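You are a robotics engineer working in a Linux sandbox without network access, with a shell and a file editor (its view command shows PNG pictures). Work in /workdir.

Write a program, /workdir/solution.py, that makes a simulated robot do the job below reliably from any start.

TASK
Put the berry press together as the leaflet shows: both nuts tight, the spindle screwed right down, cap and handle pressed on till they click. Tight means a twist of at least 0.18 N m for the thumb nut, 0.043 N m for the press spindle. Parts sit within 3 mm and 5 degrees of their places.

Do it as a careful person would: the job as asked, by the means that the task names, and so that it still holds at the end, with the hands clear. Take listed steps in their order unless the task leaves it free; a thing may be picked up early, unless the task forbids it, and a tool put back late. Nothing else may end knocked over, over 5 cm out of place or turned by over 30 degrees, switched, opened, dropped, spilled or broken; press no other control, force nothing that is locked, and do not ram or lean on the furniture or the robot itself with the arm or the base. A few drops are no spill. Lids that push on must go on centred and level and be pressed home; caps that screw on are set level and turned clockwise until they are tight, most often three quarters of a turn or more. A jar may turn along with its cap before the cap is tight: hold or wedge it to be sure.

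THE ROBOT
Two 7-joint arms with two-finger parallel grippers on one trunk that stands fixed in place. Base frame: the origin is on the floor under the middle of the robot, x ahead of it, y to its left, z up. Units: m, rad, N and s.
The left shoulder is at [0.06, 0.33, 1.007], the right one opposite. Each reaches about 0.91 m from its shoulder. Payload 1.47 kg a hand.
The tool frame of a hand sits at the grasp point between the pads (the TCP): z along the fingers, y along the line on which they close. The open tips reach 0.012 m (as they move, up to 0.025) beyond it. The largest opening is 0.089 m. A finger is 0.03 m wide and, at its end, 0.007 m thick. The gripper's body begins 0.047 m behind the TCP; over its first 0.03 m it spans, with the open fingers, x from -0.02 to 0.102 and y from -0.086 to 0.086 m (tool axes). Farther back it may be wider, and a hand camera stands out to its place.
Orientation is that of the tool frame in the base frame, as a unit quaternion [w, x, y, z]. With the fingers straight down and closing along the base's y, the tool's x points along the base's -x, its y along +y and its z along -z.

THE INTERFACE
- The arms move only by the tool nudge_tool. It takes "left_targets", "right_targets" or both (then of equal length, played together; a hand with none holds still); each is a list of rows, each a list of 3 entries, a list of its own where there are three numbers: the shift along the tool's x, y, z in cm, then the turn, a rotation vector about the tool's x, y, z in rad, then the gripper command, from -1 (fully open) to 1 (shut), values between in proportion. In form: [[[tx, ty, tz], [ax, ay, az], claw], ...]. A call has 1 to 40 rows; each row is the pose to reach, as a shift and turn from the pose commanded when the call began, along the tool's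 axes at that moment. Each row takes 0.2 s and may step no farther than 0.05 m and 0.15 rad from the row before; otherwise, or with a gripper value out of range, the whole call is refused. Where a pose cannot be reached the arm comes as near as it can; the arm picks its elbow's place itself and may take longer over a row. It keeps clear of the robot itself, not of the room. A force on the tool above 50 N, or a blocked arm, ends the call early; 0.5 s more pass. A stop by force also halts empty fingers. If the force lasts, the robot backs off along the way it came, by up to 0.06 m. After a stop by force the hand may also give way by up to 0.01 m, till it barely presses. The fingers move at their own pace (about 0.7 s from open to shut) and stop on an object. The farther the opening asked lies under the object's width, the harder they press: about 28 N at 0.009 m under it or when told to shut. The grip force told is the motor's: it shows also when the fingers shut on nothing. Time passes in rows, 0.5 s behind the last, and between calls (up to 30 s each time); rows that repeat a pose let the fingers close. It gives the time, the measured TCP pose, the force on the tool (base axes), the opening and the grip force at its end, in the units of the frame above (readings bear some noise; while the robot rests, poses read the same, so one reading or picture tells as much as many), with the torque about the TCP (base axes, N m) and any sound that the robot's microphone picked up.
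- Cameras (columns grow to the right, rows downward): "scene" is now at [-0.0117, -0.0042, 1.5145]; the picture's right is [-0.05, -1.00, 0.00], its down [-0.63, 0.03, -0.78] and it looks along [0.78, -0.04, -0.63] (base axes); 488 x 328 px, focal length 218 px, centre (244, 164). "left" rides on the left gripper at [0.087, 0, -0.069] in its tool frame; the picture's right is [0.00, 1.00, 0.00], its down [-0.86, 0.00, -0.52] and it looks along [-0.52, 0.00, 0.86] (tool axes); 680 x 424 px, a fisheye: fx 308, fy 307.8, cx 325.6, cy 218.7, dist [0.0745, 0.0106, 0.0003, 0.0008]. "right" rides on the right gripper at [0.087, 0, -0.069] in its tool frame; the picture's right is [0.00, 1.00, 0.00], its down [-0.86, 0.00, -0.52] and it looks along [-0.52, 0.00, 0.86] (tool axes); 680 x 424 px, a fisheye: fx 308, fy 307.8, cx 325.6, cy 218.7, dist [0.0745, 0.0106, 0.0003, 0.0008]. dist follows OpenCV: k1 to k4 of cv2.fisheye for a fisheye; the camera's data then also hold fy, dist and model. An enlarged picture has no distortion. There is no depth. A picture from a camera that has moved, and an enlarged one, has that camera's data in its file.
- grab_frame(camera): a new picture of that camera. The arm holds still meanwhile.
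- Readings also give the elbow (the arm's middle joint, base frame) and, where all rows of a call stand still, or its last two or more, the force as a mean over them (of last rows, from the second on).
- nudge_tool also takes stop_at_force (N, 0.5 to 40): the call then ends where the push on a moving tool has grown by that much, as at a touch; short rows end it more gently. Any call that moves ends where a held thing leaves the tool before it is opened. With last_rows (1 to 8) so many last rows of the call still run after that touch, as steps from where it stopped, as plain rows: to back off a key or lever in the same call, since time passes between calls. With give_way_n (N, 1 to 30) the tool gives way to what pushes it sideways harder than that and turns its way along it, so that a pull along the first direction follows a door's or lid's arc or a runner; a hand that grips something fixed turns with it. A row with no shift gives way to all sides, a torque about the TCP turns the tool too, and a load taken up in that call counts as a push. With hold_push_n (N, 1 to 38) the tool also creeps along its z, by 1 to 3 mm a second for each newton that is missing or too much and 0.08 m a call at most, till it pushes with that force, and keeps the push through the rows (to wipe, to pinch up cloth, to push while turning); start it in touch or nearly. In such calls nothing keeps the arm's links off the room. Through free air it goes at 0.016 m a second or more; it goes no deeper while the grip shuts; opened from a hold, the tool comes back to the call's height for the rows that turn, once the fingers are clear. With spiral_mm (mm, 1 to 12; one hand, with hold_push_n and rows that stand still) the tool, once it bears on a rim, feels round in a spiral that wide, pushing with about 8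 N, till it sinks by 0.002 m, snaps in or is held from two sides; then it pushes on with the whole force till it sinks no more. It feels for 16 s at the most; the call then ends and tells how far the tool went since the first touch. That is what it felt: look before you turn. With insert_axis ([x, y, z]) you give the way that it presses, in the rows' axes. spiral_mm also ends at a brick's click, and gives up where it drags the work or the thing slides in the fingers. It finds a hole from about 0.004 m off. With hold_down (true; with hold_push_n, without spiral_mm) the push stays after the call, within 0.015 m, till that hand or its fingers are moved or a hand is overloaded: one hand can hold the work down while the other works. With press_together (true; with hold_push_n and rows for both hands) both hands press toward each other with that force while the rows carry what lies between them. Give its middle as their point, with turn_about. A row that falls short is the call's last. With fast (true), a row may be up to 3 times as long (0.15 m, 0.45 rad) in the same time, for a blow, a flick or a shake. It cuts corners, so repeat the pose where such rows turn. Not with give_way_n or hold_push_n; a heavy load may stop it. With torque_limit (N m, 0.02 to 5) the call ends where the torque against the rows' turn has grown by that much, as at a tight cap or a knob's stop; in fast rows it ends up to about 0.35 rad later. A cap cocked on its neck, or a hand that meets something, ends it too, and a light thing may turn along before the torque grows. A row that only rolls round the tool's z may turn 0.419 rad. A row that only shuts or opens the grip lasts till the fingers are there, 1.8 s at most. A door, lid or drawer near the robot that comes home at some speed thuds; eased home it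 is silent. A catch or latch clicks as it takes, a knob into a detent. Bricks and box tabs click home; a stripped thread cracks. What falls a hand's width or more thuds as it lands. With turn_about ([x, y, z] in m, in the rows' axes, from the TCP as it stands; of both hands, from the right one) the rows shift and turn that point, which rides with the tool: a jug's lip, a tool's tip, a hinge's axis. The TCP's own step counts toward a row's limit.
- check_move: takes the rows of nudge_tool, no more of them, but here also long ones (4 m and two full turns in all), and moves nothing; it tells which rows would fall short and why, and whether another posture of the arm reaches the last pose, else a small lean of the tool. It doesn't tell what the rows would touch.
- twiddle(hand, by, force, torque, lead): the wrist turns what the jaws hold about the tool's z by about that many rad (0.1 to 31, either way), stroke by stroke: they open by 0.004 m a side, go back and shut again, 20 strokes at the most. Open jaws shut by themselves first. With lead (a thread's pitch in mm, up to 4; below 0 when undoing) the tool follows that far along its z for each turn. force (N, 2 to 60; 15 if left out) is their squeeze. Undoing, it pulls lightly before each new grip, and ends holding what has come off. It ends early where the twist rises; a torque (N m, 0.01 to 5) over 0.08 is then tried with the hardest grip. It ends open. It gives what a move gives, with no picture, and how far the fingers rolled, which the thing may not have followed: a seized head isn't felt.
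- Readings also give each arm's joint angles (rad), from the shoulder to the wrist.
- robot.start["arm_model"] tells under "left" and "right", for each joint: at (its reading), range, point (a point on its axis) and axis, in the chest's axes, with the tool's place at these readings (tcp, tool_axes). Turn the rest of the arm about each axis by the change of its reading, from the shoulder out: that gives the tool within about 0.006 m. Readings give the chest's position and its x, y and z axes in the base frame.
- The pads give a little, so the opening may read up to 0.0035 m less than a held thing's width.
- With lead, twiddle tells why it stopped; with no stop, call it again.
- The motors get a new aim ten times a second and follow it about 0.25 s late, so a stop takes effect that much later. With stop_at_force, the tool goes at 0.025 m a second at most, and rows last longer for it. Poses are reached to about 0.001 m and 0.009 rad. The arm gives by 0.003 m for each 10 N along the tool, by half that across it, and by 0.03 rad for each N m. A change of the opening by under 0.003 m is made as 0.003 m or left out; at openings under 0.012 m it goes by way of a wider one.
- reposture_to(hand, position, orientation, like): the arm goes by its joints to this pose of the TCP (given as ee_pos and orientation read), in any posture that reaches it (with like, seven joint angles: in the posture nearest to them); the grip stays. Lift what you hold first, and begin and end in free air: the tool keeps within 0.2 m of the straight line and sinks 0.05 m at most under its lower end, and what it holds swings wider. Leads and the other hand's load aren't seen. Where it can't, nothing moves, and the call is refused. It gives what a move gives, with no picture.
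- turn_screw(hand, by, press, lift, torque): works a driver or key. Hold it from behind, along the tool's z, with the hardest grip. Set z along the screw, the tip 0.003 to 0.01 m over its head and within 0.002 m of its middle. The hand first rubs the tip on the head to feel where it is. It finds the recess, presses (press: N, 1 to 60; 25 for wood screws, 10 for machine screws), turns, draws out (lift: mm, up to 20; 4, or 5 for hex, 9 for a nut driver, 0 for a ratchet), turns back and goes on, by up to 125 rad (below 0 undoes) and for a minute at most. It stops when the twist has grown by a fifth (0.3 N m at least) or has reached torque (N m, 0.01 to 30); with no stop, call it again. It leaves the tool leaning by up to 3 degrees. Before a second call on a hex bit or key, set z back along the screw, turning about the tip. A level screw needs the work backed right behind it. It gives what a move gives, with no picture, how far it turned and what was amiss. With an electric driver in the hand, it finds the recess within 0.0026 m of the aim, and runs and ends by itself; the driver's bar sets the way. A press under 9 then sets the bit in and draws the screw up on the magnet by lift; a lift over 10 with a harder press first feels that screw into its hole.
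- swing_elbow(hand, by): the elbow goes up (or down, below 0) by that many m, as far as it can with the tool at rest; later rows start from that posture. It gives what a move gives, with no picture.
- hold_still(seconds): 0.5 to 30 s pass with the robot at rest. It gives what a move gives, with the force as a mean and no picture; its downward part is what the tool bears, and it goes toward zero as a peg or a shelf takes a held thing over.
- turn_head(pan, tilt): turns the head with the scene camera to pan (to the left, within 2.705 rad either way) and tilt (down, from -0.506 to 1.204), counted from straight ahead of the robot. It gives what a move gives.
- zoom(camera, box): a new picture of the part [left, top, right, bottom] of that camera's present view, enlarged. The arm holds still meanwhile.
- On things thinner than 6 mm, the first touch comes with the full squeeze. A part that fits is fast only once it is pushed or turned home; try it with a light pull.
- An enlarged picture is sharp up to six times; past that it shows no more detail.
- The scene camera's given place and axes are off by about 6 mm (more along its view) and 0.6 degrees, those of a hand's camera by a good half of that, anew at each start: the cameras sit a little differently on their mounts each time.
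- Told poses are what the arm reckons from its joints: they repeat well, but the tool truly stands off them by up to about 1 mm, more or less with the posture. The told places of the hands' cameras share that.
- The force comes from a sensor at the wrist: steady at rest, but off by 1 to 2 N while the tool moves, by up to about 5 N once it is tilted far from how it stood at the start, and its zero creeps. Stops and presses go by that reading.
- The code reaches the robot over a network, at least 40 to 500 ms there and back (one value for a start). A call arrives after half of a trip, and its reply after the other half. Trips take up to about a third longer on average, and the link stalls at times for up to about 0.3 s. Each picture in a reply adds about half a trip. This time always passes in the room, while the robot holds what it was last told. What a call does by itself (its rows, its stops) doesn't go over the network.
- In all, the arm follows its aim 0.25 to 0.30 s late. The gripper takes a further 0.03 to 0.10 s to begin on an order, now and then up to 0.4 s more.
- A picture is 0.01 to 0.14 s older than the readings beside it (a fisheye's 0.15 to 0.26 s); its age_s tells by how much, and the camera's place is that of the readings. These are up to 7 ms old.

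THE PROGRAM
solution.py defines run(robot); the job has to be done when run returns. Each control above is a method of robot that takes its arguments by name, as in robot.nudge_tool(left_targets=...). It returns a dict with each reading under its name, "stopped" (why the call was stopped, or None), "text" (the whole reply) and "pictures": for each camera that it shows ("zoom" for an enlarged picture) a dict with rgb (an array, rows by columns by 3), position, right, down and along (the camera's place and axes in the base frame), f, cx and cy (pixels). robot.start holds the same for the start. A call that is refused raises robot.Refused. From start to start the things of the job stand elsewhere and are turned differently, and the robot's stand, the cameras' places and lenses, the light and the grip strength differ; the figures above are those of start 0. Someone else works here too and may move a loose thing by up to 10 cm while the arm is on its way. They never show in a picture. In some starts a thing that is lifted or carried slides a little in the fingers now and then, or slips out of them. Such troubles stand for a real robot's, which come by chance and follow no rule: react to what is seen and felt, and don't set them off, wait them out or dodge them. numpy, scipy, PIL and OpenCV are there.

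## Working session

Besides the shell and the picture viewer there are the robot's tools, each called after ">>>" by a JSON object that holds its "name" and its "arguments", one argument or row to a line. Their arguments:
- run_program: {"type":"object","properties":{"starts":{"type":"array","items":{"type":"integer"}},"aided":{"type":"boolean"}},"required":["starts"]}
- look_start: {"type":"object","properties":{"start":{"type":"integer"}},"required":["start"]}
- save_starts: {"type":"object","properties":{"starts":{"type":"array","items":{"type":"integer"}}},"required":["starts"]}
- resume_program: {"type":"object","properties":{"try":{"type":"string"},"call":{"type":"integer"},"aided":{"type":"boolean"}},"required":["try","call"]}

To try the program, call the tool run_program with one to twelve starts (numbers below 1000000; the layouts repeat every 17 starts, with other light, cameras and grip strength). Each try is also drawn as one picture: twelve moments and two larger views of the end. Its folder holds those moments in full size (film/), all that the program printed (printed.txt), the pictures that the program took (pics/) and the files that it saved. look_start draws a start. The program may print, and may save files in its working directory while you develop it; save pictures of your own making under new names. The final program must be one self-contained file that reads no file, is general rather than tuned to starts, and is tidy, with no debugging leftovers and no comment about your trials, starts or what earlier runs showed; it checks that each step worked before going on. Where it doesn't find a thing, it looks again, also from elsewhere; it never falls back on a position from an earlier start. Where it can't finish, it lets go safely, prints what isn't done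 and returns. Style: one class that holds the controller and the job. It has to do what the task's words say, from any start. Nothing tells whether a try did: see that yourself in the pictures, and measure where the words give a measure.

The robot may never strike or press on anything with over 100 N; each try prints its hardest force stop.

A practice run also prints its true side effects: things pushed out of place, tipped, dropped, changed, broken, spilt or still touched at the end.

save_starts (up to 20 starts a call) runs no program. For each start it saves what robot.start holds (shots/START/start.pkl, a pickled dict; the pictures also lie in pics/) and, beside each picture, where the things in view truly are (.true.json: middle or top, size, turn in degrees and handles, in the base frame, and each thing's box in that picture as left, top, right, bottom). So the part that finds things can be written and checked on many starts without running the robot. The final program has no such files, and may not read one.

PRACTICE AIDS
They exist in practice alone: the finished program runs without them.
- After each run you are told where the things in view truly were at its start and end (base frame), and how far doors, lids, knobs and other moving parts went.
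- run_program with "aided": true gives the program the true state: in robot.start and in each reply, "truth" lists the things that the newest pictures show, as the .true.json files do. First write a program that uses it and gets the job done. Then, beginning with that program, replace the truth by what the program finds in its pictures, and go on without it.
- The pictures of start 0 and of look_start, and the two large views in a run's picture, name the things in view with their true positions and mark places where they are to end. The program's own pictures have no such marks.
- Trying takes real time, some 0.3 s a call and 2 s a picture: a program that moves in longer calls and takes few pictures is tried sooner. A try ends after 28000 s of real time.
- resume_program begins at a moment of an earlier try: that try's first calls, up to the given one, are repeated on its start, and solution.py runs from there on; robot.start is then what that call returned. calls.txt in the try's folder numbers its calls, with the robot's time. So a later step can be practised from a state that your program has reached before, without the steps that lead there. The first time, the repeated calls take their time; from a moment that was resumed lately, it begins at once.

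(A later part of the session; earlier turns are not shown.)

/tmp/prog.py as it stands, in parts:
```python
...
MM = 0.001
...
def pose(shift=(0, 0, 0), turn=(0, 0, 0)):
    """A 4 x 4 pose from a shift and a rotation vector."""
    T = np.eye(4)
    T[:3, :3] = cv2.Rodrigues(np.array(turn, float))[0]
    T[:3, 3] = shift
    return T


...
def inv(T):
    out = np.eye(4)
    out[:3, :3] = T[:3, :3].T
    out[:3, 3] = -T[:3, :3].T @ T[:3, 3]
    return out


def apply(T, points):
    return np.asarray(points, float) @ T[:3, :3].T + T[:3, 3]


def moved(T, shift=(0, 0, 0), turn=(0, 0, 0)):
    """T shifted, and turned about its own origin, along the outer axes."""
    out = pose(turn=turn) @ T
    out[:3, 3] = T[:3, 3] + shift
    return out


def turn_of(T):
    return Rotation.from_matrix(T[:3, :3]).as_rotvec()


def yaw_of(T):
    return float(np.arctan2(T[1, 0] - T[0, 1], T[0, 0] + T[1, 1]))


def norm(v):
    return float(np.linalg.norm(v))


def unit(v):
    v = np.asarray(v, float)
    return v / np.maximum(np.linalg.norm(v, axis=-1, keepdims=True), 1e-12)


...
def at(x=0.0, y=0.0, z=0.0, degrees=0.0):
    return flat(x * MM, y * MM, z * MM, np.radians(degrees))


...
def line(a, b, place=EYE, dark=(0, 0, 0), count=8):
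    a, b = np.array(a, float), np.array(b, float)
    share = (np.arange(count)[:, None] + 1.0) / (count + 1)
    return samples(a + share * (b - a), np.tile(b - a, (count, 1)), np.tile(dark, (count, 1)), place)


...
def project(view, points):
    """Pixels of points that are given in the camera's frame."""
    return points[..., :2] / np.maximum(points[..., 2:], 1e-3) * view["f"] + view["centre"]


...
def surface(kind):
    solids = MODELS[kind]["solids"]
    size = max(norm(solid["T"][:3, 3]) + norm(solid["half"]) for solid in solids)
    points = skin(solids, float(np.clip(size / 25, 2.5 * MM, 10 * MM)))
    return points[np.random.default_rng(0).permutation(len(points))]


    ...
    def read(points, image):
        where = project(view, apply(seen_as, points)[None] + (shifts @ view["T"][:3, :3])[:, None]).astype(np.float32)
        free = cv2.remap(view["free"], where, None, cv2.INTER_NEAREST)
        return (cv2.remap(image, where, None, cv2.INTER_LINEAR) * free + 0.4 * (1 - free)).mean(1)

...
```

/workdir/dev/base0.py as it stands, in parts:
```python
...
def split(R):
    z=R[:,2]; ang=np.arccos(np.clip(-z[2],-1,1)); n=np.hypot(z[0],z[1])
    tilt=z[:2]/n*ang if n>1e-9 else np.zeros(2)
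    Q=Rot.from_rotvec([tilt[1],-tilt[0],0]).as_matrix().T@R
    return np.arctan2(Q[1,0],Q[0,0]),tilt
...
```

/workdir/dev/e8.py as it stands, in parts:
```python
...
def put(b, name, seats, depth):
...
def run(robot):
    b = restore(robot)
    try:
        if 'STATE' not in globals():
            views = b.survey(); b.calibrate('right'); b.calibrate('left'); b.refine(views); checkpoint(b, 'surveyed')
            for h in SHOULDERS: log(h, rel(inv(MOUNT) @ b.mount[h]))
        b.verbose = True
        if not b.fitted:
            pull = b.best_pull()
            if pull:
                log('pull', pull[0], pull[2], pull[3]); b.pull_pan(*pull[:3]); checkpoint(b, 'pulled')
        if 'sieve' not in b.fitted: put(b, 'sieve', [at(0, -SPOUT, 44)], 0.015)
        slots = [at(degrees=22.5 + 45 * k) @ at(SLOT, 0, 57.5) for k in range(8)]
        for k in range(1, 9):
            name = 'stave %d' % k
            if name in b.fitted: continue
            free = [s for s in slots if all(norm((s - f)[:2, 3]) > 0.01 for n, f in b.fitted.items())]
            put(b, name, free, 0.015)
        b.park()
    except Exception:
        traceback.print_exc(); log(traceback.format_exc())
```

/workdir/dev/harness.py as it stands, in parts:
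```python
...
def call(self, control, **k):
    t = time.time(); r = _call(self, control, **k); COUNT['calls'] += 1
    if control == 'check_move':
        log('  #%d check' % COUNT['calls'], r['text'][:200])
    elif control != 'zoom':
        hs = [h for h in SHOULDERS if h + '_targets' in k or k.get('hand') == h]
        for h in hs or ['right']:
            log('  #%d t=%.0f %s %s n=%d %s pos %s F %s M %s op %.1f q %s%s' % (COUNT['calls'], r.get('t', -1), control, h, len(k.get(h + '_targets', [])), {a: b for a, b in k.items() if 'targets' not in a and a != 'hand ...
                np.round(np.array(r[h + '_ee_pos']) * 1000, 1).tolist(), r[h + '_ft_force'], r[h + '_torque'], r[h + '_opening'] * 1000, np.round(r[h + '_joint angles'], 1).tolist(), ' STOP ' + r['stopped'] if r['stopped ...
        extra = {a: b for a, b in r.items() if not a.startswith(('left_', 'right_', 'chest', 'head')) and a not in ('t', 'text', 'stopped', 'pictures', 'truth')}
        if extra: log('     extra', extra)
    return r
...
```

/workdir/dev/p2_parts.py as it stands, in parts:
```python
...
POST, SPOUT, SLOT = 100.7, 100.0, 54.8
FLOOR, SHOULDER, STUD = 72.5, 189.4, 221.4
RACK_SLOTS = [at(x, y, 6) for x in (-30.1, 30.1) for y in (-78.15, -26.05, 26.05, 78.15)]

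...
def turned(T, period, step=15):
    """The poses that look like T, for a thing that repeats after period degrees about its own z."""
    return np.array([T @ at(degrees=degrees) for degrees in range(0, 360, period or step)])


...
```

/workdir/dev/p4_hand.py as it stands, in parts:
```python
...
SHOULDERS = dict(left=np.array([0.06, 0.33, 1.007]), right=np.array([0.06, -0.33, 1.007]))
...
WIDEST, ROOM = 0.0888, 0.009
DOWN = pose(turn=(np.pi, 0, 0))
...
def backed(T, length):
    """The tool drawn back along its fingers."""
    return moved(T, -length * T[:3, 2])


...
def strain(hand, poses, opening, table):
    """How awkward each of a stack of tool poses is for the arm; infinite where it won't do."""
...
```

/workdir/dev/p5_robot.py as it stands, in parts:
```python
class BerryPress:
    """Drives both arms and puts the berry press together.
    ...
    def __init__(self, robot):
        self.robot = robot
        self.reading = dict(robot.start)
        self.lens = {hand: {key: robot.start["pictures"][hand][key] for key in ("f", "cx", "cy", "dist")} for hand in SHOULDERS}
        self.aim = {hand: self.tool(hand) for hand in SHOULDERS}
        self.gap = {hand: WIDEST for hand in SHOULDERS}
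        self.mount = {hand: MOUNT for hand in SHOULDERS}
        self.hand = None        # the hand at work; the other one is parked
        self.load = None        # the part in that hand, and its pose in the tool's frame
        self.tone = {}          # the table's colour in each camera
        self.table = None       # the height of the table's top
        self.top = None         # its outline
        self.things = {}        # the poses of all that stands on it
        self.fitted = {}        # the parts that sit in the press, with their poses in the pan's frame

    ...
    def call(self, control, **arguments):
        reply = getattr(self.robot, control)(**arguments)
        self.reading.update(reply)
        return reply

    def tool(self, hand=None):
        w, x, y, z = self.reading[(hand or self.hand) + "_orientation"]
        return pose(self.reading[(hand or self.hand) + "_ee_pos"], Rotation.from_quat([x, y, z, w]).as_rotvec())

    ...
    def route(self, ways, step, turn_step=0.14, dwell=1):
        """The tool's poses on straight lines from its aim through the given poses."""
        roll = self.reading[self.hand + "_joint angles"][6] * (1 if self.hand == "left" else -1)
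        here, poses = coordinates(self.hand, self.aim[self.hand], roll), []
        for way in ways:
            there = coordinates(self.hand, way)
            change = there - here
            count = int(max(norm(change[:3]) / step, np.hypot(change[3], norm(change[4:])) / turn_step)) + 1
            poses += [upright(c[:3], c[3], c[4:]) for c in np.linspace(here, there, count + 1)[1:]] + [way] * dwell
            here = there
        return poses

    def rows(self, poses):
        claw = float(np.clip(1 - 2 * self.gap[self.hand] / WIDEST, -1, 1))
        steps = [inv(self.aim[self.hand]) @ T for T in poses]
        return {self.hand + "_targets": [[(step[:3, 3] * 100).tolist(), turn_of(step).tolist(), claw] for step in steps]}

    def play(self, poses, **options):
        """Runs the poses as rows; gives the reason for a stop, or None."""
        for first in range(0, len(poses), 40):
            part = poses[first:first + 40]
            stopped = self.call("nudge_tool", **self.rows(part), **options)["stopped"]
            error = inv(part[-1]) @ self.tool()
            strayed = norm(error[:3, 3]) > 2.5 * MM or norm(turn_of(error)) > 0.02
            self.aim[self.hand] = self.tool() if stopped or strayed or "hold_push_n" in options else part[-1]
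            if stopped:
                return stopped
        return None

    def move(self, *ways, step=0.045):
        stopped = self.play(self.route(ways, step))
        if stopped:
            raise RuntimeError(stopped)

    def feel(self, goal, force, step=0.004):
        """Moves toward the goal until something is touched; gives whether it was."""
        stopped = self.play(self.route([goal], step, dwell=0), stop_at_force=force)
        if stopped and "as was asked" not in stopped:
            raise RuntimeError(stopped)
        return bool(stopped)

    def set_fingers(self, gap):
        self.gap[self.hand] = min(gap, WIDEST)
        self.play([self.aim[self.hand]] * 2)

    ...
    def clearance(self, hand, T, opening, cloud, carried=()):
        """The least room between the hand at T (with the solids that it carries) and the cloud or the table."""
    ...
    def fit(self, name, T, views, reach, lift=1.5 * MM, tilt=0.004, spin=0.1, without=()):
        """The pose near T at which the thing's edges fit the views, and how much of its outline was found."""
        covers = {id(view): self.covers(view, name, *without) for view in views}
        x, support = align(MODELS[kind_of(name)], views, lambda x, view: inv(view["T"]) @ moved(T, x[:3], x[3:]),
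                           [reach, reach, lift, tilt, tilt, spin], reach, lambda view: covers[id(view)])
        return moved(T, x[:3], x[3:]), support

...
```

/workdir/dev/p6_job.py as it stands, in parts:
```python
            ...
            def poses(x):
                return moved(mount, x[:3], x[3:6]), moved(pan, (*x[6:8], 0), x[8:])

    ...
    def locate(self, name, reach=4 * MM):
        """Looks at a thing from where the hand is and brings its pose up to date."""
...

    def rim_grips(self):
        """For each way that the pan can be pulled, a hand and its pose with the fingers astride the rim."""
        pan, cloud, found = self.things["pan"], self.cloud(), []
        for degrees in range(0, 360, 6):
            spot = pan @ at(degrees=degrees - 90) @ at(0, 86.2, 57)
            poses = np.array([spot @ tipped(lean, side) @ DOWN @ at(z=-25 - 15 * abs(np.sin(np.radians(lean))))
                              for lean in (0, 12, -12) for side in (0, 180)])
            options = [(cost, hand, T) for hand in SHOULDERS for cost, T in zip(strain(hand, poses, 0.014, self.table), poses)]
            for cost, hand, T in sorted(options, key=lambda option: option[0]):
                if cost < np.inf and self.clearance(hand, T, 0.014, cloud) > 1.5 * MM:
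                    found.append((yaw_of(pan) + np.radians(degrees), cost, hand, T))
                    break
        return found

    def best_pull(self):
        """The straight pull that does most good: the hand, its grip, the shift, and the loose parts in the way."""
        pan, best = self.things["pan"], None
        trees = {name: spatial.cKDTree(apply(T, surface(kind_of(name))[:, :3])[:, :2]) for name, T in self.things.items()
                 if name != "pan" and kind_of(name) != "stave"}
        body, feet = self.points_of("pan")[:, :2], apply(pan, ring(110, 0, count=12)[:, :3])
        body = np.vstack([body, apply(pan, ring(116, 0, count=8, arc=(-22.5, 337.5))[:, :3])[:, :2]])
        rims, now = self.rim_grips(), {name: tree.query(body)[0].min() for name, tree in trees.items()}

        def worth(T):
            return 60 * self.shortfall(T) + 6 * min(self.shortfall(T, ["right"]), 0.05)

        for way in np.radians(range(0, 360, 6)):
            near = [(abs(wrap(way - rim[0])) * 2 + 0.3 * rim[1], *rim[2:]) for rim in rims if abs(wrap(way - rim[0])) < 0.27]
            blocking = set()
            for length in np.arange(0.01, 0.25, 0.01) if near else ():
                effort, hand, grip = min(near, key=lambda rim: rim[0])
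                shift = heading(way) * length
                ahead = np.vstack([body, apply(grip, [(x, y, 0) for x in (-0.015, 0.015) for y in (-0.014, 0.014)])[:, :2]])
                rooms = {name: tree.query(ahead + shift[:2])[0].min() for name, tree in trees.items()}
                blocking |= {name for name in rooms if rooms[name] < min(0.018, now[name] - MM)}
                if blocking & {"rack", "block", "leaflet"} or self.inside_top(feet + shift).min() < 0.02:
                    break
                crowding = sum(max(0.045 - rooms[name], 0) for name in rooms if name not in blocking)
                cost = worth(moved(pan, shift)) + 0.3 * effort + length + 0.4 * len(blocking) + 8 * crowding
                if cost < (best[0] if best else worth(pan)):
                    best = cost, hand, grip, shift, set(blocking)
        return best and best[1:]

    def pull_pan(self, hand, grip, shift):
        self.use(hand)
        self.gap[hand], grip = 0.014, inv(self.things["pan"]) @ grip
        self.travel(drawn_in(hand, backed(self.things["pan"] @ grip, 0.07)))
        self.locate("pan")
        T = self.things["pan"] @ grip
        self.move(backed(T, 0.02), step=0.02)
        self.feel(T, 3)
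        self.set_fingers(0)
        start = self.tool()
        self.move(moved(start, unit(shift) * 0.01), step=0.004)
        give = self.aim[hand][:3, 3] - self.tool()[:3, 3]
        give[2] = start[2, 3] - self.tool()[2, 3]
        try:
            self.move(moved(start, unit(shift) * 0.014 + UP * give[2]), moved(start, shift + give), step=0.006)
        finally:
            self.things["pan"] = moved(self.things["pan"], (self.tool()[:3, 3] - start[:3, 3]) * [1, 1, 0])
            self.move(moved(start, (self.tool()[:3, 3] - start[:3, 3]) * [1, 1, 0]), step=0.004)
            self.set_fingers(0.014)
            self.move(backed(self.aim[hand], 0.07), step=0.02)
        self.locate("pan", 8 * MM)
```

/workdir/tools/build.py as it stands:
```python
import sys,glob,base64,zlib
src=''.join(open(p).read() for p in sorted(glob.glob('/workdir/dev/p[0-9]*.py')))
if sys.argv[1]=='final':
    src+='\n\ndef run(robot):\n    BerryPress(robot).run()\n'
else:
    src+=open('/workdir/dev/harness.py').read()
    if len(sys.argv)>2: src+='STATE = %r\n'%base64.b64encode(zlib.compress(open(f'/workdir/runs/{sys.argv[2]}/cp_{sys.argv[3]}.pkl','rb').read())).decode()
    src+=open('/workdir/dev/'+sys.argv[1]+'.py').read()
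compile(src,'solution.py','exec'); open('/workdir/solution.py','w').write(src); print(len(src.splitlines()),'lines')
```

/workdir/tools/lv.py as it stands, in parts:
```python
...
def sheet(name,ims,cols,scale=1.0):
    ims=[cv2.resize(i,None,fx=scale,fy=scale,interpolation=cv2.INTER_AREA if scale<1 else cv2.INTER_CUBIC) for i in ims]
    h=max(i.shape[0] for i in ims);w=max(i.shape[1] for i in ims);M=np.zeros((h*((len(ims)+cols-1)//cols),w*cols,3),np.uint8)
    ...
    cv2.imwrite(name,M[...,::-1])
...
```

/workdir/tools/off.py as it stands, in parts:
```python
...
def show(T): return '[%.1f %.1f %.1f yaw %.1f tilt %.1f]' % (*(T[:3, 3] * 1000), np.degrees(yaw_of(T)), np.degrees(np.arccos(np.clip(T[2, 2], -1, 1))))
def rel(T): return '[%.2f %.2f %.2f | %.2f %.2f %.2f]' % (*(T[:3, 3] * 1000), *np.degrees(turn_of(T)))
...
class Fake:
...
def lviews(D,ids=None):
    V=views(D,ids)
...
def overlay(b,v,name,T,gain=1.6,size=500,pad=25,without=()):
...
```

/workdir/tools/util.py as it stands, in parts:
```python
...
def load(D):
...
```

View /workdir/runs/012_start0/film.png

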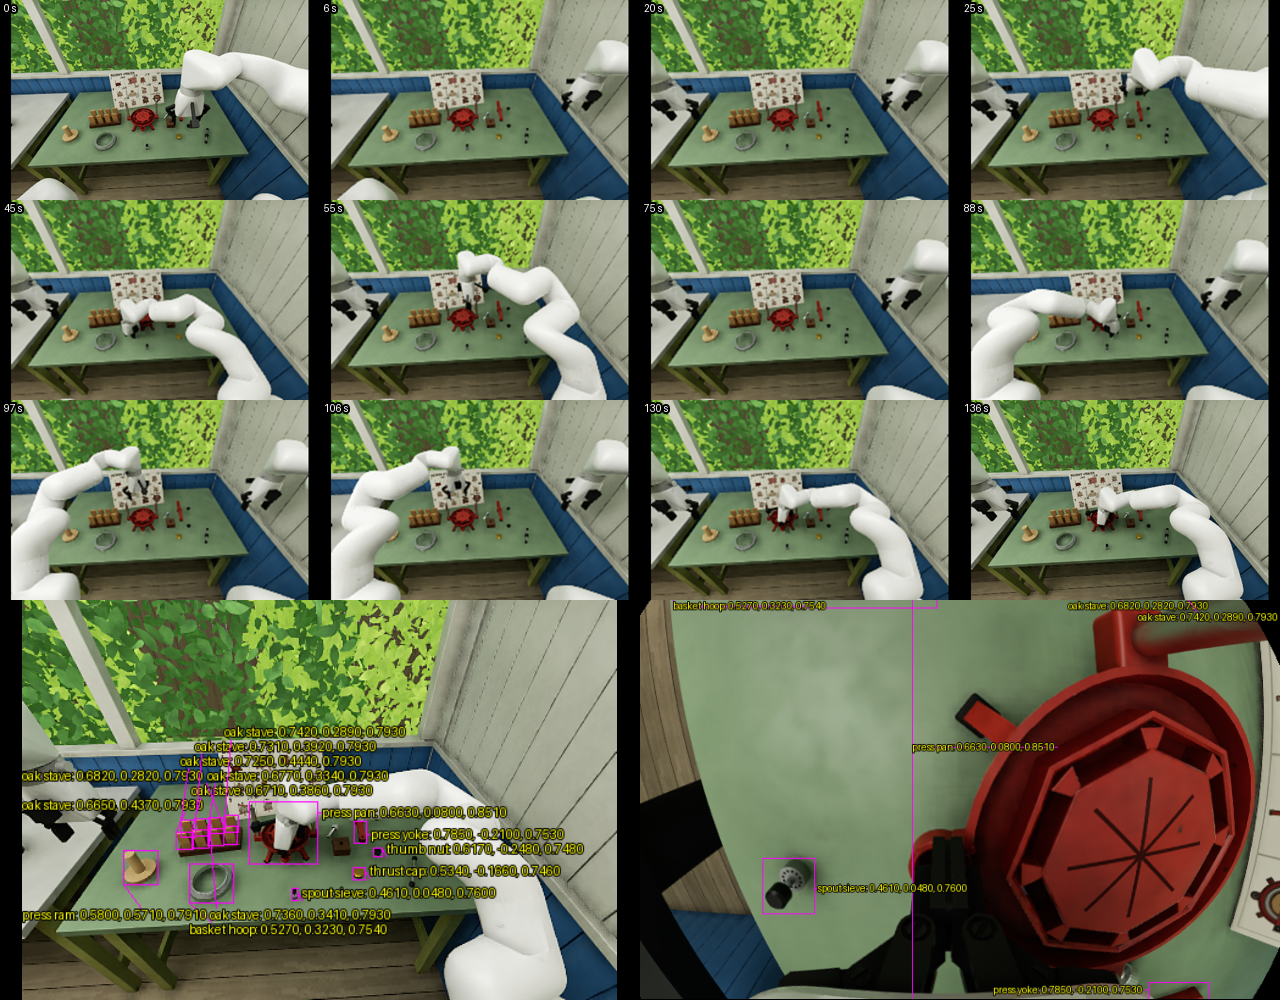

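```bash
cd /workdir; cat > tools/t1.py <<'EOF'
from off import *
R='runs/012_start0'; st,_=pickle.load(open(R+'/cp_34.pkl','rb')); b=BerryPress(Fake(0)); b.__dict__.update(st)
V=lviews(R,list(range(4,13))); ims=[]
for v in V:
    v['T']=v['tool']@b.mount[v['camera']]
    T=b.things['pan']
    for r in 6*MM,2*MM,1.5*MM: T,s=b.fit('pan',T,[v],r,lift=0.005,tilt=0.03)
    print(v['id'],v['camera'],show(T),rel(T@at(degrees=89)),'%.2f'%s,'tool',show(v['tool']@DOWN)); ims.append(overlay(b,v,'pan',T,size=420))
sheet('v/a.png',ims,3)
EOF
python3 tools/t1.py; grep -o '"centre": \[[^]]*\]' shots/0/pics/000_scene.true.json | head -2; python3 -c "
import json;print(json.load(open('shots/0/pics/000_scene.true.json'))['things'][0])"
```

```text
4 right [679.3 78.8 740.4 yaw -89.2 tilt 0.3] [679.28 78.76 740.45 | -0.32 0.11 -0.18] 0.91 tool [588.6 21.3 1016.9 yaw -92.1 tilt 0.1]
5 right [679.7 78.7 740.0 yaw -89.2 tilt 0.3] [679.71 78.71 740.01 | -0.32 0.04 -0.20] 0.91 tool [589.1 20.9 1017.0 yaw -9.1 tilt 0.2]
6 right [679.6 78.9 740.0 yaw -89.2 tilt 0.2] [679.65 78.94 739.99 | -0.12 0.10 -0.23] 0.92 tool [588.8 21.3 1017.1 yaw 76.8 tilt 0.2]
7 right [679.5 78.5 740.3 yaw -89.2 tilt 0.3] [679.47 78.55 740.33 | -0.24 0.10 -0.18] 0.90 tool [589.1 21.0 1016.9 yaw 159.9 tilt 0.1]
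8 left [677.7 81.3 740.3 yaw -88.7 tilt 0.1] [677.72 81.28 740.27 | -0.05 0.11 0.30] 0.95 tool [646.2 92.0 1020.8 yaw -147.8 tilt 0.1]
9 left [677.8 81.4 739.8 yaw -88.8 tilt 0.1] [677.78 81.36 739.84 | 0.01 0.14 0.23] 0.94 tool [645.9 92.0 1020.9 yaw -64.9 tilt 0.1]
10 left [677.9 81.4 739.9 yaw -88.7 tilt 0.1] [677.85 81.36 739.93 | 0.06 0.13 0.26] 0.94 tool [646.0 91.7 1020.8 yaw 20.9 tilt 0.2]
11 left [677.8 81.3 740.1 yaw -88.7 tilt 0.1] [677.77 81.31 740.08 | 0.01 0.08 0.28] 0.93 tool [646.2 91.5 1020.4 yaw 104.1 tilt 0.2]
12 right [678.8 78.9 739.8 yaw -89.8 tilt 0.3] [678.81 78.93 739.81 | -0.15 0.21 -0.83] 0.86 tool [589.1 68.6 892.5 yaw 85.5 tilt 11.9]
"centre": [0.664, 0.081, 0.851]
"centre": [0.461, 0.048, 0.76]
{'name': 'press pan', 'centre': [0.664, 0.081, 0.851], 'size': [0.228, 0.205, 0.222], 'yaw': -89.0, 'tilt': 0, 'foot_top_z': [0.74, 0.962], 'box': [187, 162, 242, 216]}
```

View /workdir/v/a.png

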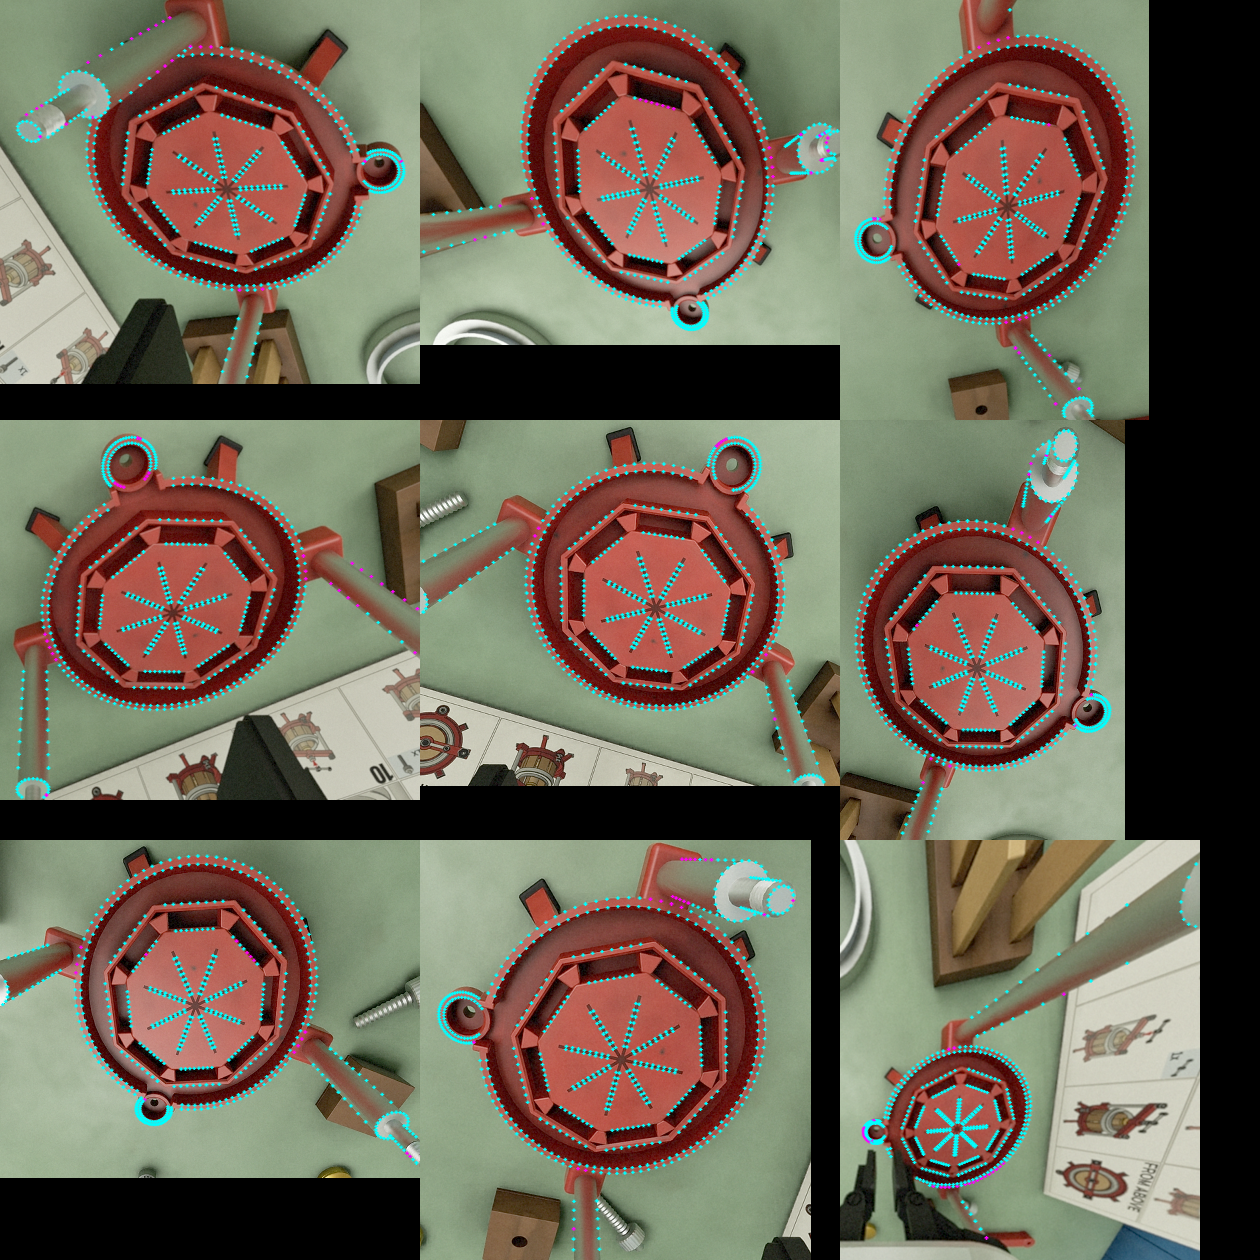

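```bash
cd /workdir; python3 - <<'EOF'
import re
p='/workdir/dev/p5_robot.py'; s=open(p).read()
s=s.replace("        self.aim = {hand: self.tool(hand) for hand in SHOULDERS}\n","")
s=s.replace('''            part = poses[first:first + 40]
            stopped = self.call("nudge_tool", **self.rows(part), **options)["stopped"]
            error = inv(part[-1]) @ self.tool()
            strayed = norm(error[:3, 3]) > 2.5 * MM or norm(turn_of(error)) > 0.02
            self.aim[self.hand] = self.tool() if stopped or strayed or "hold_push_n" in options else part[-1]
''','''            stopped = self.call("nudge_tool", **self.rows(poses[first:first + 40]), **options)["stopped"]
''')
s=s.replace("self.aim[self.hand]","self.tool()").replace("from its aim through","from where it is through")
s=s.replace('''    def tool(self, hand=None):
        w, x, y, z = self.reading[(hand or self.hand) + "_orientation"]
        return pose(self.reading[(hand or self.hand) + "_ee_pos"],''','''    def tool(self):
        w, x, y, z = self.reading[self.hand + "_orientation"]
        return pose(self.reading[self.hand + "_ee_pos"],''')
open(p,'w').write(s)
p='/workdir/dev/p6_job.py'; s=open(p).read()
s=s.replace("for degrees in range(0, 360, 6):\n            spot","for degrees in range(0, 360, 6):\n            if abs(degrees - 270) < 26:\n                continue\n            spot")
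old=s[s.index("        start = self.tool()\n        self.move(moved(start, unit(shift)"):s.index('        self.locate("pan", 8 * MM)')]
new='''        start = self.tool()
        self.move(moved(start, unit(shift) * 0.01), step=0.004)
        give = moved(start, unit(shift) * 0.01)[:3, 3] - self.tool()[:3, 3]
        try:
            self.move(moved(start, unit(shift) * 0.01), moved(start, shift), step=0.006)
        finally:
            self.move(moved(self.tool(), -give), step=0.004)
            self.things["pan"] = moved(self.things["pan"], (self.tool()[:3, 3] - start[:3, 3]) * [1, 1, 0])
            self.set_fingers(0.014)
            self.move(backed(self.tool(), 0.07), step=0.02)
'''
s=s.replace(old,new).replace("self.aim[self.hand]","self.tool()").replace("self.aim[hand]","self.tool()")
open(p,'w').write(s)
p='/workdir/dev/harness.py'; s=open(p).read()
s=s.replace("if not a.startswith(('left_', 'right_', 'chest', 'head'))","if not a.startswith(('left_', 'right_', 'chest', 'head', 'left joints', 'right joints', 'stopped in'))")
s=s.replace("' STOP ' + r['stopped'] if","' STOP ' + r['stopped'].split('; the commanded')[0].replace('the force on the tool changed by as much as was asked', 'asked').replace('stopped in ', '') if")
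s=s.replace("np.round(r[h + '_joint angles'], 1).tolist()","' '.join('%.1f' % q for q in r[h + '_joint angles'])")
open(p,'w').write(s)
EOF
grep -n "aim" dev/p*.py; python3 tools/build.py e8 012_start0 34
```

```text
1331 lines
```

>>> {"name": "resume_program", "arguments": {
  "try": "012_start0",
  "call": 34
}}

```text
start 0: the program ran to its end; ended at 133 s after 10 calls; force stops 0; side effects: none; picture: runs/013_start0/film.png
truly, at the start (base frame, m): press pan middle [0.664, 0.081, 0.851], turned -89.0 degrees; spout sieve middle [0.461, 0.048, 0.76], turned -172.0 degrees; oak stave middle [0.665, 0.437, 0.793], turned -84.0 degrees; oak stave middle [0.671, 0.386, 0.793], turned -84.0 degrees; oak stave middle [0.677, 0.334, 0.793], turned -84.0 degrees; oak stave middle [0.682, 0.282, 0.793], turned -84.0 degrees; oak stave middle [0.725, 0.444, 0.793], turned -84.0 degrees; oak stave middle [0.731, 0.392, 0.793], turned -84.0 degrees; oak stave middle [0.736, 0.341, 0.793], turned -84.0 degrees; oak stave middle [0.742, 0.289, 0.793], turned -84.0 degrees; basket hoop middle [0.527, 0.323, 0.754], turned 83.0 degrees; press ram middle [0.58, 0.571, 0.791], turned 131.0 degrees; press yoke middle [0.785, -0.21, 0.753], turned 178.0 degrees; thrust cap middle [0.534, -0.166, 0.746], turned -107.0 degrees; thumb nut middle [0.617, -0.248, 0.748], turned -50.0 degrees; thumb nut middle [0.8, -0.286, 0.748], turned 149.0 degrees
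truly, at the end (base frame, m): press pan middle [0.655, 0.086, 0.851], turned -89.0 degrees; spout sieve middle [0.461, 0.048, 0.76], turned -172.0 degrees; oak stave middle [0.665, 0.437, 0.793], turned -84.0 degrees; oak stave middle [0.671, 0.386, 0.793], turned -84.0 degrees; oak stave middle [0.677, 0.334, 0.793], turned -84.0 degrees; oak stave middle [0.682, 0.282, 0.793], turned -84.0 degrees; oak stave middle [0.725, 0.444, 0.793], turned -84.0 degrees; oak stave middle [0.731, 0.392, 0.793], turned -84.0 degrees; oak stave middle [0.736, 0.341, 0.793], turned -84.0 degrees; oak stave middle [0.742, 0.289, 0.793], turned -84.0 degrees; basket hoop middle [0.527, 0.323, 0.754], turned 83.0 degrees; press ram middle [0.58, 0.571, 0.791], turned 131.0 degrees; press yoke middle [0.785, -0.21, 0.753], turned 178.0 degrees; thrust cap middle [0.534, -0.166, 0.746], turned -107.0 degrees; thumb nut middle [0.617, -0.248, 0.748], turned -50.0 degrees; thumb nut middle [0.8, -0.286, 0.748], turned 149.0 degrees
Traceback (most recent call last):
  File "solution.py", line 1321, in run
    log('pull', pull[0], pull[2], pull[3]); b.pull_pan(*pull[:3]); checkpoint(b, 'pulled')
                                            ~~~~~~~~~~^^^^^^^^^^^
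  File "solution.py", line 1274, in new
    r = old(self, *a, **k)
  File "solution.py", line 1216, in pull_pan
    self.move(moved(start, unit(shift) * 0.01), moved(start, shift), step=0.006)
    ~~~~~~~~~^^^^^^^^^^^^^^^^^^^^^^^^^^^^^^^^^^^^^^^^^^^^^^^^^^^^^^^^^^^^^^^^^^^
  File "solution.py", line 779, in move
    raise RuntimeError(stopped)
RuntimeError: stopped in row 6 (left hand): the held thing left the tool; the commanded pose is now the measured one
```

```bash
cd /workdir; cut -c1-230 runs/013_start0/log.txt | head -30; ls runs/013_start0 runs/013_start0/film; cat runs/013_start0/calls.txt | tail -12
```

```text
pull left [-0.0693  0.04    0.    ] set()
> pull_pan left
  #35 t=118 nudge_tool left n=9  pos [602.0, 123.3, 891.7] F [0.1, 0.1, 0.3] M [-0.03, 0.03, 0.0] op 14.5 q 0.3 0.4 0.1 1.7 -0.1 1.0 1.5
> locate pan
  #36 picture 12 left f=158
    fit pan [678.3 82.3 739.9 yaw -88.6 tilt 0.2] 0.87
    fit pan [678.2 82.3 739.9 yaw -88.7 tilt 0.3] 0.88
< locate cpu 0.1  pan [678.2 82.3 739.9 yaw -88.7 tilt 0.3] d [0.34 0.99 -0.07 | 0.14 0.21 0.02]
  #37 t=120 nudge_tool left n=4  pos [603.2, 123.8, 842.1] F [0.5, 0.1, 0.5] M [-0.04, 0.06, 0.0] op 14.5 q 0.2 0.5 0.1 1.7 -0.1 0.9 1.5
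  #38 t=122 nudge_tool left n=5 {'stop_at_force': 3} pos [603.8, 123.1, 829.7] F [0.4, 0.6, 1.1] M [-0.05, 0.04, 0.01] op 14.5 q 0.3 0.5 0.1 1.7 -0.1 0.9 1.5 STOP row 5 (left hand): asked
  #39 t=124 nudge_tool left n=2  pos [603.0, 123.4, 829.5] F [-0.4, 0.8, 0.4] M [0.03, -0.04, -0.09] op 5.6 q 0.3 0.5 0.1 1.7 -0.1 0.9 1.5
  #40 t=126 nudge_tool left n=4  pos [599.5, 124.5, 830.0] F [11.7, -6.1, 0.4] M [-0.23, -0.33, -0.02] op 5.6 q 0.3 0.5 0.1 1.8 -0.1 0.8 1.5
  #41 t=128 nudge_tool left n=16  pos [575.4, 139.8, 830.2] F [0.2, 0.3, 0.5] M [-0.05, 0.05, 0.0] op 0.0 q 0.2 0.4 0.1 1.9 -0.1 0.9 1.5 STOP row 6 (left hand): the held thing left the tool
  #42 t=129 nudge_tool left n=3  pos [580.8, 136.6, 830.7] F [0.1, 0.5, 0.5] M [-0.08, -0.01, -0.01] op 0.0 q 0.2 0.5 0.1 1.8 -0.1 0.9 1.5
  #43 t=131 nudge_tool left n=2  pos [580.4, 136.4, 830.3] F [-1.6, 0.8, -0.6] M [-0.08, 0.11, -0.02] op 13.5 q 0.2 0.5 0.1 1.8 -0.1 0.9 1.5
  #44 t=133 nudge_tool left n=5  pos [581.7, 135.2, 900.7] F [0.3, 0.5, 0.0] M [-0.07, 0.06, 0.0] op 13.9 q 0.2 0.4 0.1 1.8 -0.1 1.0 1.5
< pull_pan FAILED RuntimeError('stopped in row 6 (left hand): the held thing left the tool; the commanded pose is now the measured one')
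Traceback (most recent call last):
  File "solution.py", line 1321, in run
    log('pull', pull[0], pull[2], pull[3]); b.pull_pan(*pull[:3]); checkpoint(b, 'pulled')
                                            ~~~~~~~~~~^^^^^^^^^^^
  File "solution.py", line 1274, in new
    r = old(self, *a, **k)
  File "solution.py", line 1216, in pull_pan
    self.move(moved(start, unit(shift) * 0.01), moved(start, shift), step=0.006)
    ~~~~~~~~~^^^^^^^^^^^^^^^^^^^^^^^^^^^^^^^^^^^^^^^^^^^^^^^^^^^^^^^^^^^^^^^^^^^
  File "solution.py", line 779, in move
    raise RuntimeError(stopped)
RuntimeError: stopped in row 6 (left hand): the held thing left the tool; the commanded pose is now the measured one

runs/013_start0:
calls.txt
film
film.png
log.txt
pics
printed.txt
solution.py
views.pkl

runs/013_start0/film:
00_0s.png
01_6s.png
02_20s.png
03_25s.png
04_45s.png
05_64s.png
06_75s.png
07_97s.png
08_106s.png
09_118s.png
10_131s.png
11_133s.png
33 110.2 s nudge_tool
34 110.7 s zoom
35 117.5 s nudge_tool
36 118.0 s zoom
37 120.1 s nudge_tool
38 122.2 s nudge_tool
39 123.8 s nudge_tool
40 125.6 s nudge_tool
41 127.7 s nudge_tool
42 129.3 s nudge_tool
43 130.9 s nudge_tool
44 132.9 s nudge_tool
```

```bash
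cd /workdir; cat > tools/t2.py <<'EOF'
from off import *
R='runs/012_start0'; st,_=pickle.load(open(R+'/cp_34.pkl','rb')); b=BerryPress(Fake(0)); b.__dict__.update(st)
V=lviews(R,[8,10]); ims=[]
for v in V:
    v['T']=v['tool']@b.mount[v['camera']]
    T=b.things['pan']
    for r in 6*MM,2*MM,1.5*MM: T,s=b.fit('pan',T,[v],r,lift=0.005,tilt=0.03)
    eye=apply(inv(T),v['T'][:3,3]); a=np.degrees(np.arctan2(eye[1],eye[0])); k0=int(np.round((a-22.5)/45))
    for k in k0,k0+4,k0+2:
        W=T@at(degrees=22.5+45*k); g=np.mgrid[40:92:0.125,-26:26:0.125]; P=np.stack([g[0],g[1],0*g[0]+FLOOR],-1)*MM
        px=project(v,apply(inv(v['T'])@W,P.reshape(-1,3))).reshape(*g[0].shape,2).astype(np.float32)
        im=cv2.remap((255*(v['rgb']/255.)**(1/1.8)).astype(np.uint8),px,None,cv2.INTER_CUBIC)
        for r in range(45,90,5): cv2.line(im,(0,int((r-40)*8)),(14,int((r-40)*8)),(0,255,255)); cv2.putText(im,str(r),(16,int((r-40)*8)+4),0,0.4,(0,255,255))
        for y in range(-20,21,5): cv2.line(im,((y+26)*8,0),((y+26)*8,12),(0,255,255))
        print(k,apply(inv(W),v['T'][:3,3])*1000); ims.append(im)
sheet('v/a.png',ims,3)
EOF
python3 tools/t2.py
```

```text
-2 [113.7323 -11.2132 349.6584]
2 [-113.7323   11.2132  349.6584]
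0 [ -11.2132 -113.7323  349.6584]
2 [ 63.5804  16.9442 350.1384]
6 [-63.5804 -16.9442 350.1384]
4 [ 16.9442 -63.5804 350.1384]
```

View /workdir/v/a.png

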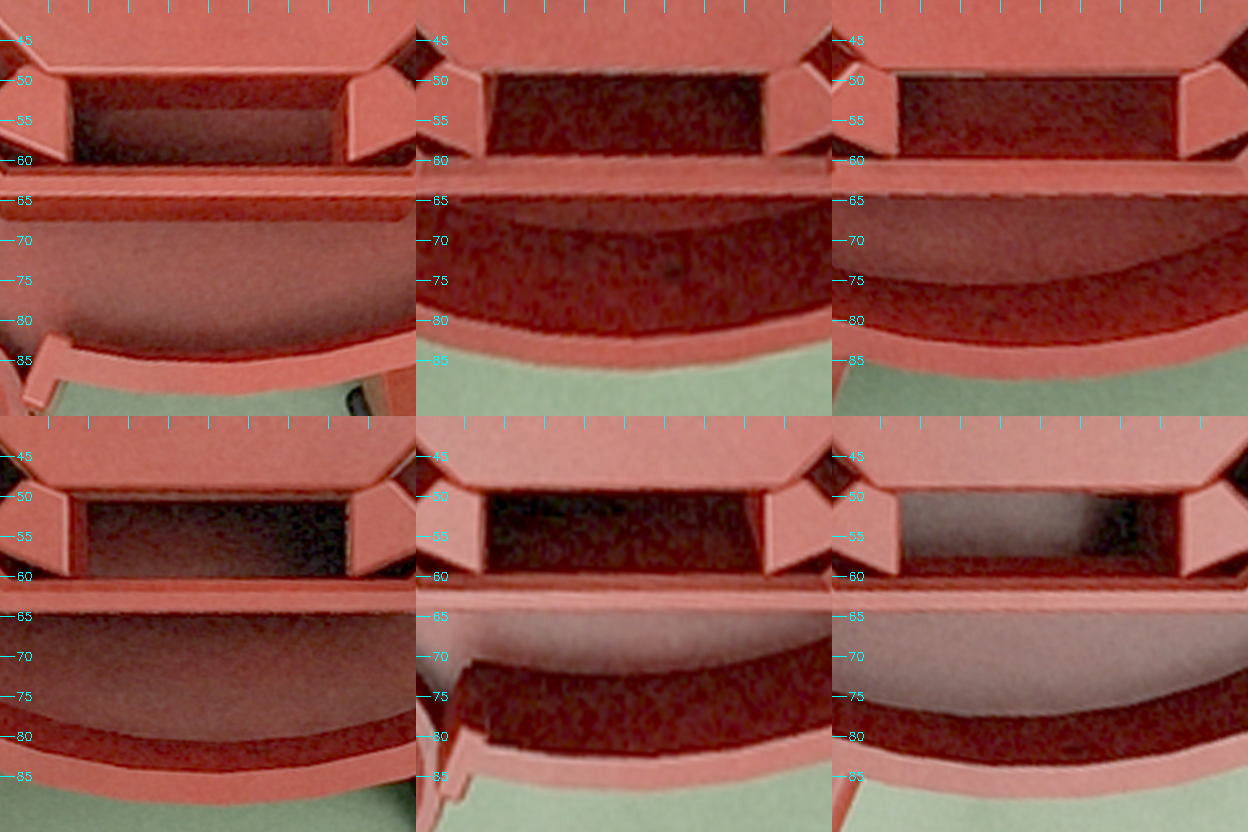

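```bash
cd /workdir; python3 - <<'EOF'
p='/workdir/dev/p6_job.py'; s=open(p).read()
old=s[s.index("    def rim_grips"):s.index("    def best_pull")]
new='''    def wall_grips(self):
        """For each way that the pan can be pulled, a hand and its pose with the fingers astride a slot's outer wall."""
        pan, cloud, found = self.things["pan"], self.cloud("pan"), []
        cloud = np.vstack([cloud, apply(pan, [point for point in surface("pan")[:, :3] if point[2] > 0.08])])
        for slot in SLOTS:
            poses = turned(pan @ slot @ at(7.4, 0, 3, 90), 180) @ DOWN @ at(z=-25)
            options = [(cost, hand, T) for hand in SHOULDERS for cost, T in zip(strain(hand, poses, ROOM, self.table), poses)]
            for cost, hand, T in sorted(options, key=lambda option: option[0]):
                if cost < np.inf and self.clearance(hand, T, ROOM, cloud) > 3 * MM:
                    found.append((yaw_of(pan @ slot), cost, hand, T))
                    break
        return found

'''
s=s.replace(old,new).replace("self.rim_grips()","self.wall_grips()").replace("< 0.27]","< 0.4]")
s=s.replace("self.gap[hand], grip = 0.014, inv","self.gap[hand], grip = 0.008, inv").replace("self.set_fingers(0.014)","self.set_fingers(0.008)")
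s=s.replace("        self.move(backed(T, 0.02), step=0.02)\n        self.feel(T, 3)","        self.move(backed(T, 0.025), step=0.02)\n        self.feel(T, 5)")
open(p,'w').write(s)
p='/workdir/dev/p2_parts.py'; s=open(p).read()
s=s.replace("RACK_SLOTS = [","SLOTS = [at(degrees=22.5 + 45 * k) @ at(SLOT, 0, 52.7) for k in range(8)]\nRACK_SLOTS = [")
open(p,'w').write(s)
p='/workdir/dev/e8.py'; s=open(p).read()
s=s.replace("slots = [at(degrees=22.5 + 45 * k) @ at(SLOT, 0, 57.5) for k in range(8)]","slots = SLOTS").replace("put(b, name, free, 0.015)","put(b, name, free, 0.02)")
open(p,'w').write(s)
EOF
python3 tools/build.py e8 012_start0 34
```

```text
1329 lines
```

>>> {"name": "resume_program", "arguments": {
  "try": "012_start0",
  "call": 34
}}

```text
start 0: the program ran to its end; ended at 280 s after 72 calls; force stops 0; side effects: none; picture: runs/014_start0/film.png
truly, at the start (base frame, m): press pan middle [0.664, 0.081, 0.851], turned -89.0 degrees; spout sieve middle [0.461, 0.048, 0.76], turned -172.0 degrees; oak stave middle [0.665, 0.437, 0.793], turned -84.0 degrees; oak stave middle [0.671, 0.386, 0.793], turned -84.0 degrees; oak stave middle [0.677, 0.334, 0.793], turned -84.0 degrees; oak stave middle [0.682, 0.282, 0.793], turned -84.0 degrees; oak stave middle [0.725, 0.444, 0.793], turned -84.0 degrees; oak stave middle [0.731, 0.392, 0.793], turned -84.0 degrees; oak stave middle [0.736, 0.341, 0.793], turned -84.0 degrees; oak stave middle [0.742, 0.289, 0.793], turned -84.0 degrees; basket hoop middle [0.527, 0.323, 0.754], turned 83.0 degrees; press ram middle [0.58, 0.571, 0.791], turned 131.0 degrees; press yoke middle [0.785, -0.21, 0.753], turned 178.0 degrees; thrust cap middle [0.534, -0.166, 0.746], turned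 -107.0 degrees; thumb nut middle [0.617, -0.248, 0.748], turned -50.0 degrees; thumb nut middle [0.8, -0.286, 0.748], turned 149.0 degrees
truly, at the end (base frame, m): press pan middle [0.611, 0.104, 0.851], turned -89.0 degrees; spout sieve middle [0.461, 0.048, 0.76], turned -172.0 degrees; oak stave middle [0.575, 0.082, 0.839], turned -66.0 degrees; oak stave middle [0.676, 0.084, 0.839], turned 69.0 degrees; oak stave middle [0.573, 0.124, 0.839], turned -111.0 degrees; oak stave middle [0.675, 0.127, 0.839], turned -66.0 degrees; oak stave middle [0.725, 0.444, 0.793], turned -84.0 degrees; oak stave middle [0.731, 0.392, 0.793], turned -84.0 degrees; oak stave middle [0.736, 0.341, 0.793], turned -84.0 degrees; oak stave middle [0.742, 0.289, 0.793], turned -84.0 degrees; basket hoop middle [0.527, 0.323, 0.754], turned 83.0 degrees; press ram middle [0.58, 0.571, 0.791], turned 131.0 degrees; press yoke middle [0.785, -0.21, 0.753], turned 178.0 degrees; thrust cap middle [0.534, -0.166, 0.746], turned -107.0 degrees; thumb nut middle [0.617, -0.248, 0.748], turned -50.0 degrees; thumb nut middle [0.8, -0.286, 0.748], turned 149.0 degrees
no grip sieve
OFF stave 1 [0.75 -0.16 -2.98 | -0.20 -0.08 0.21]
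OFF stave 2 [-0.30 0.64 -0.92 | 0.32 0.07 0.39]
OFF stave 3 [0.28 0.70 -0.54 | 0.28 0.05 0.03]
OFF stave 4 [-0.28 0.26 -0.89 | 0.24 -0.11 0.19]
no grip stave 5
no grip stave 6
no grip stave 7
no grip stave 8
```

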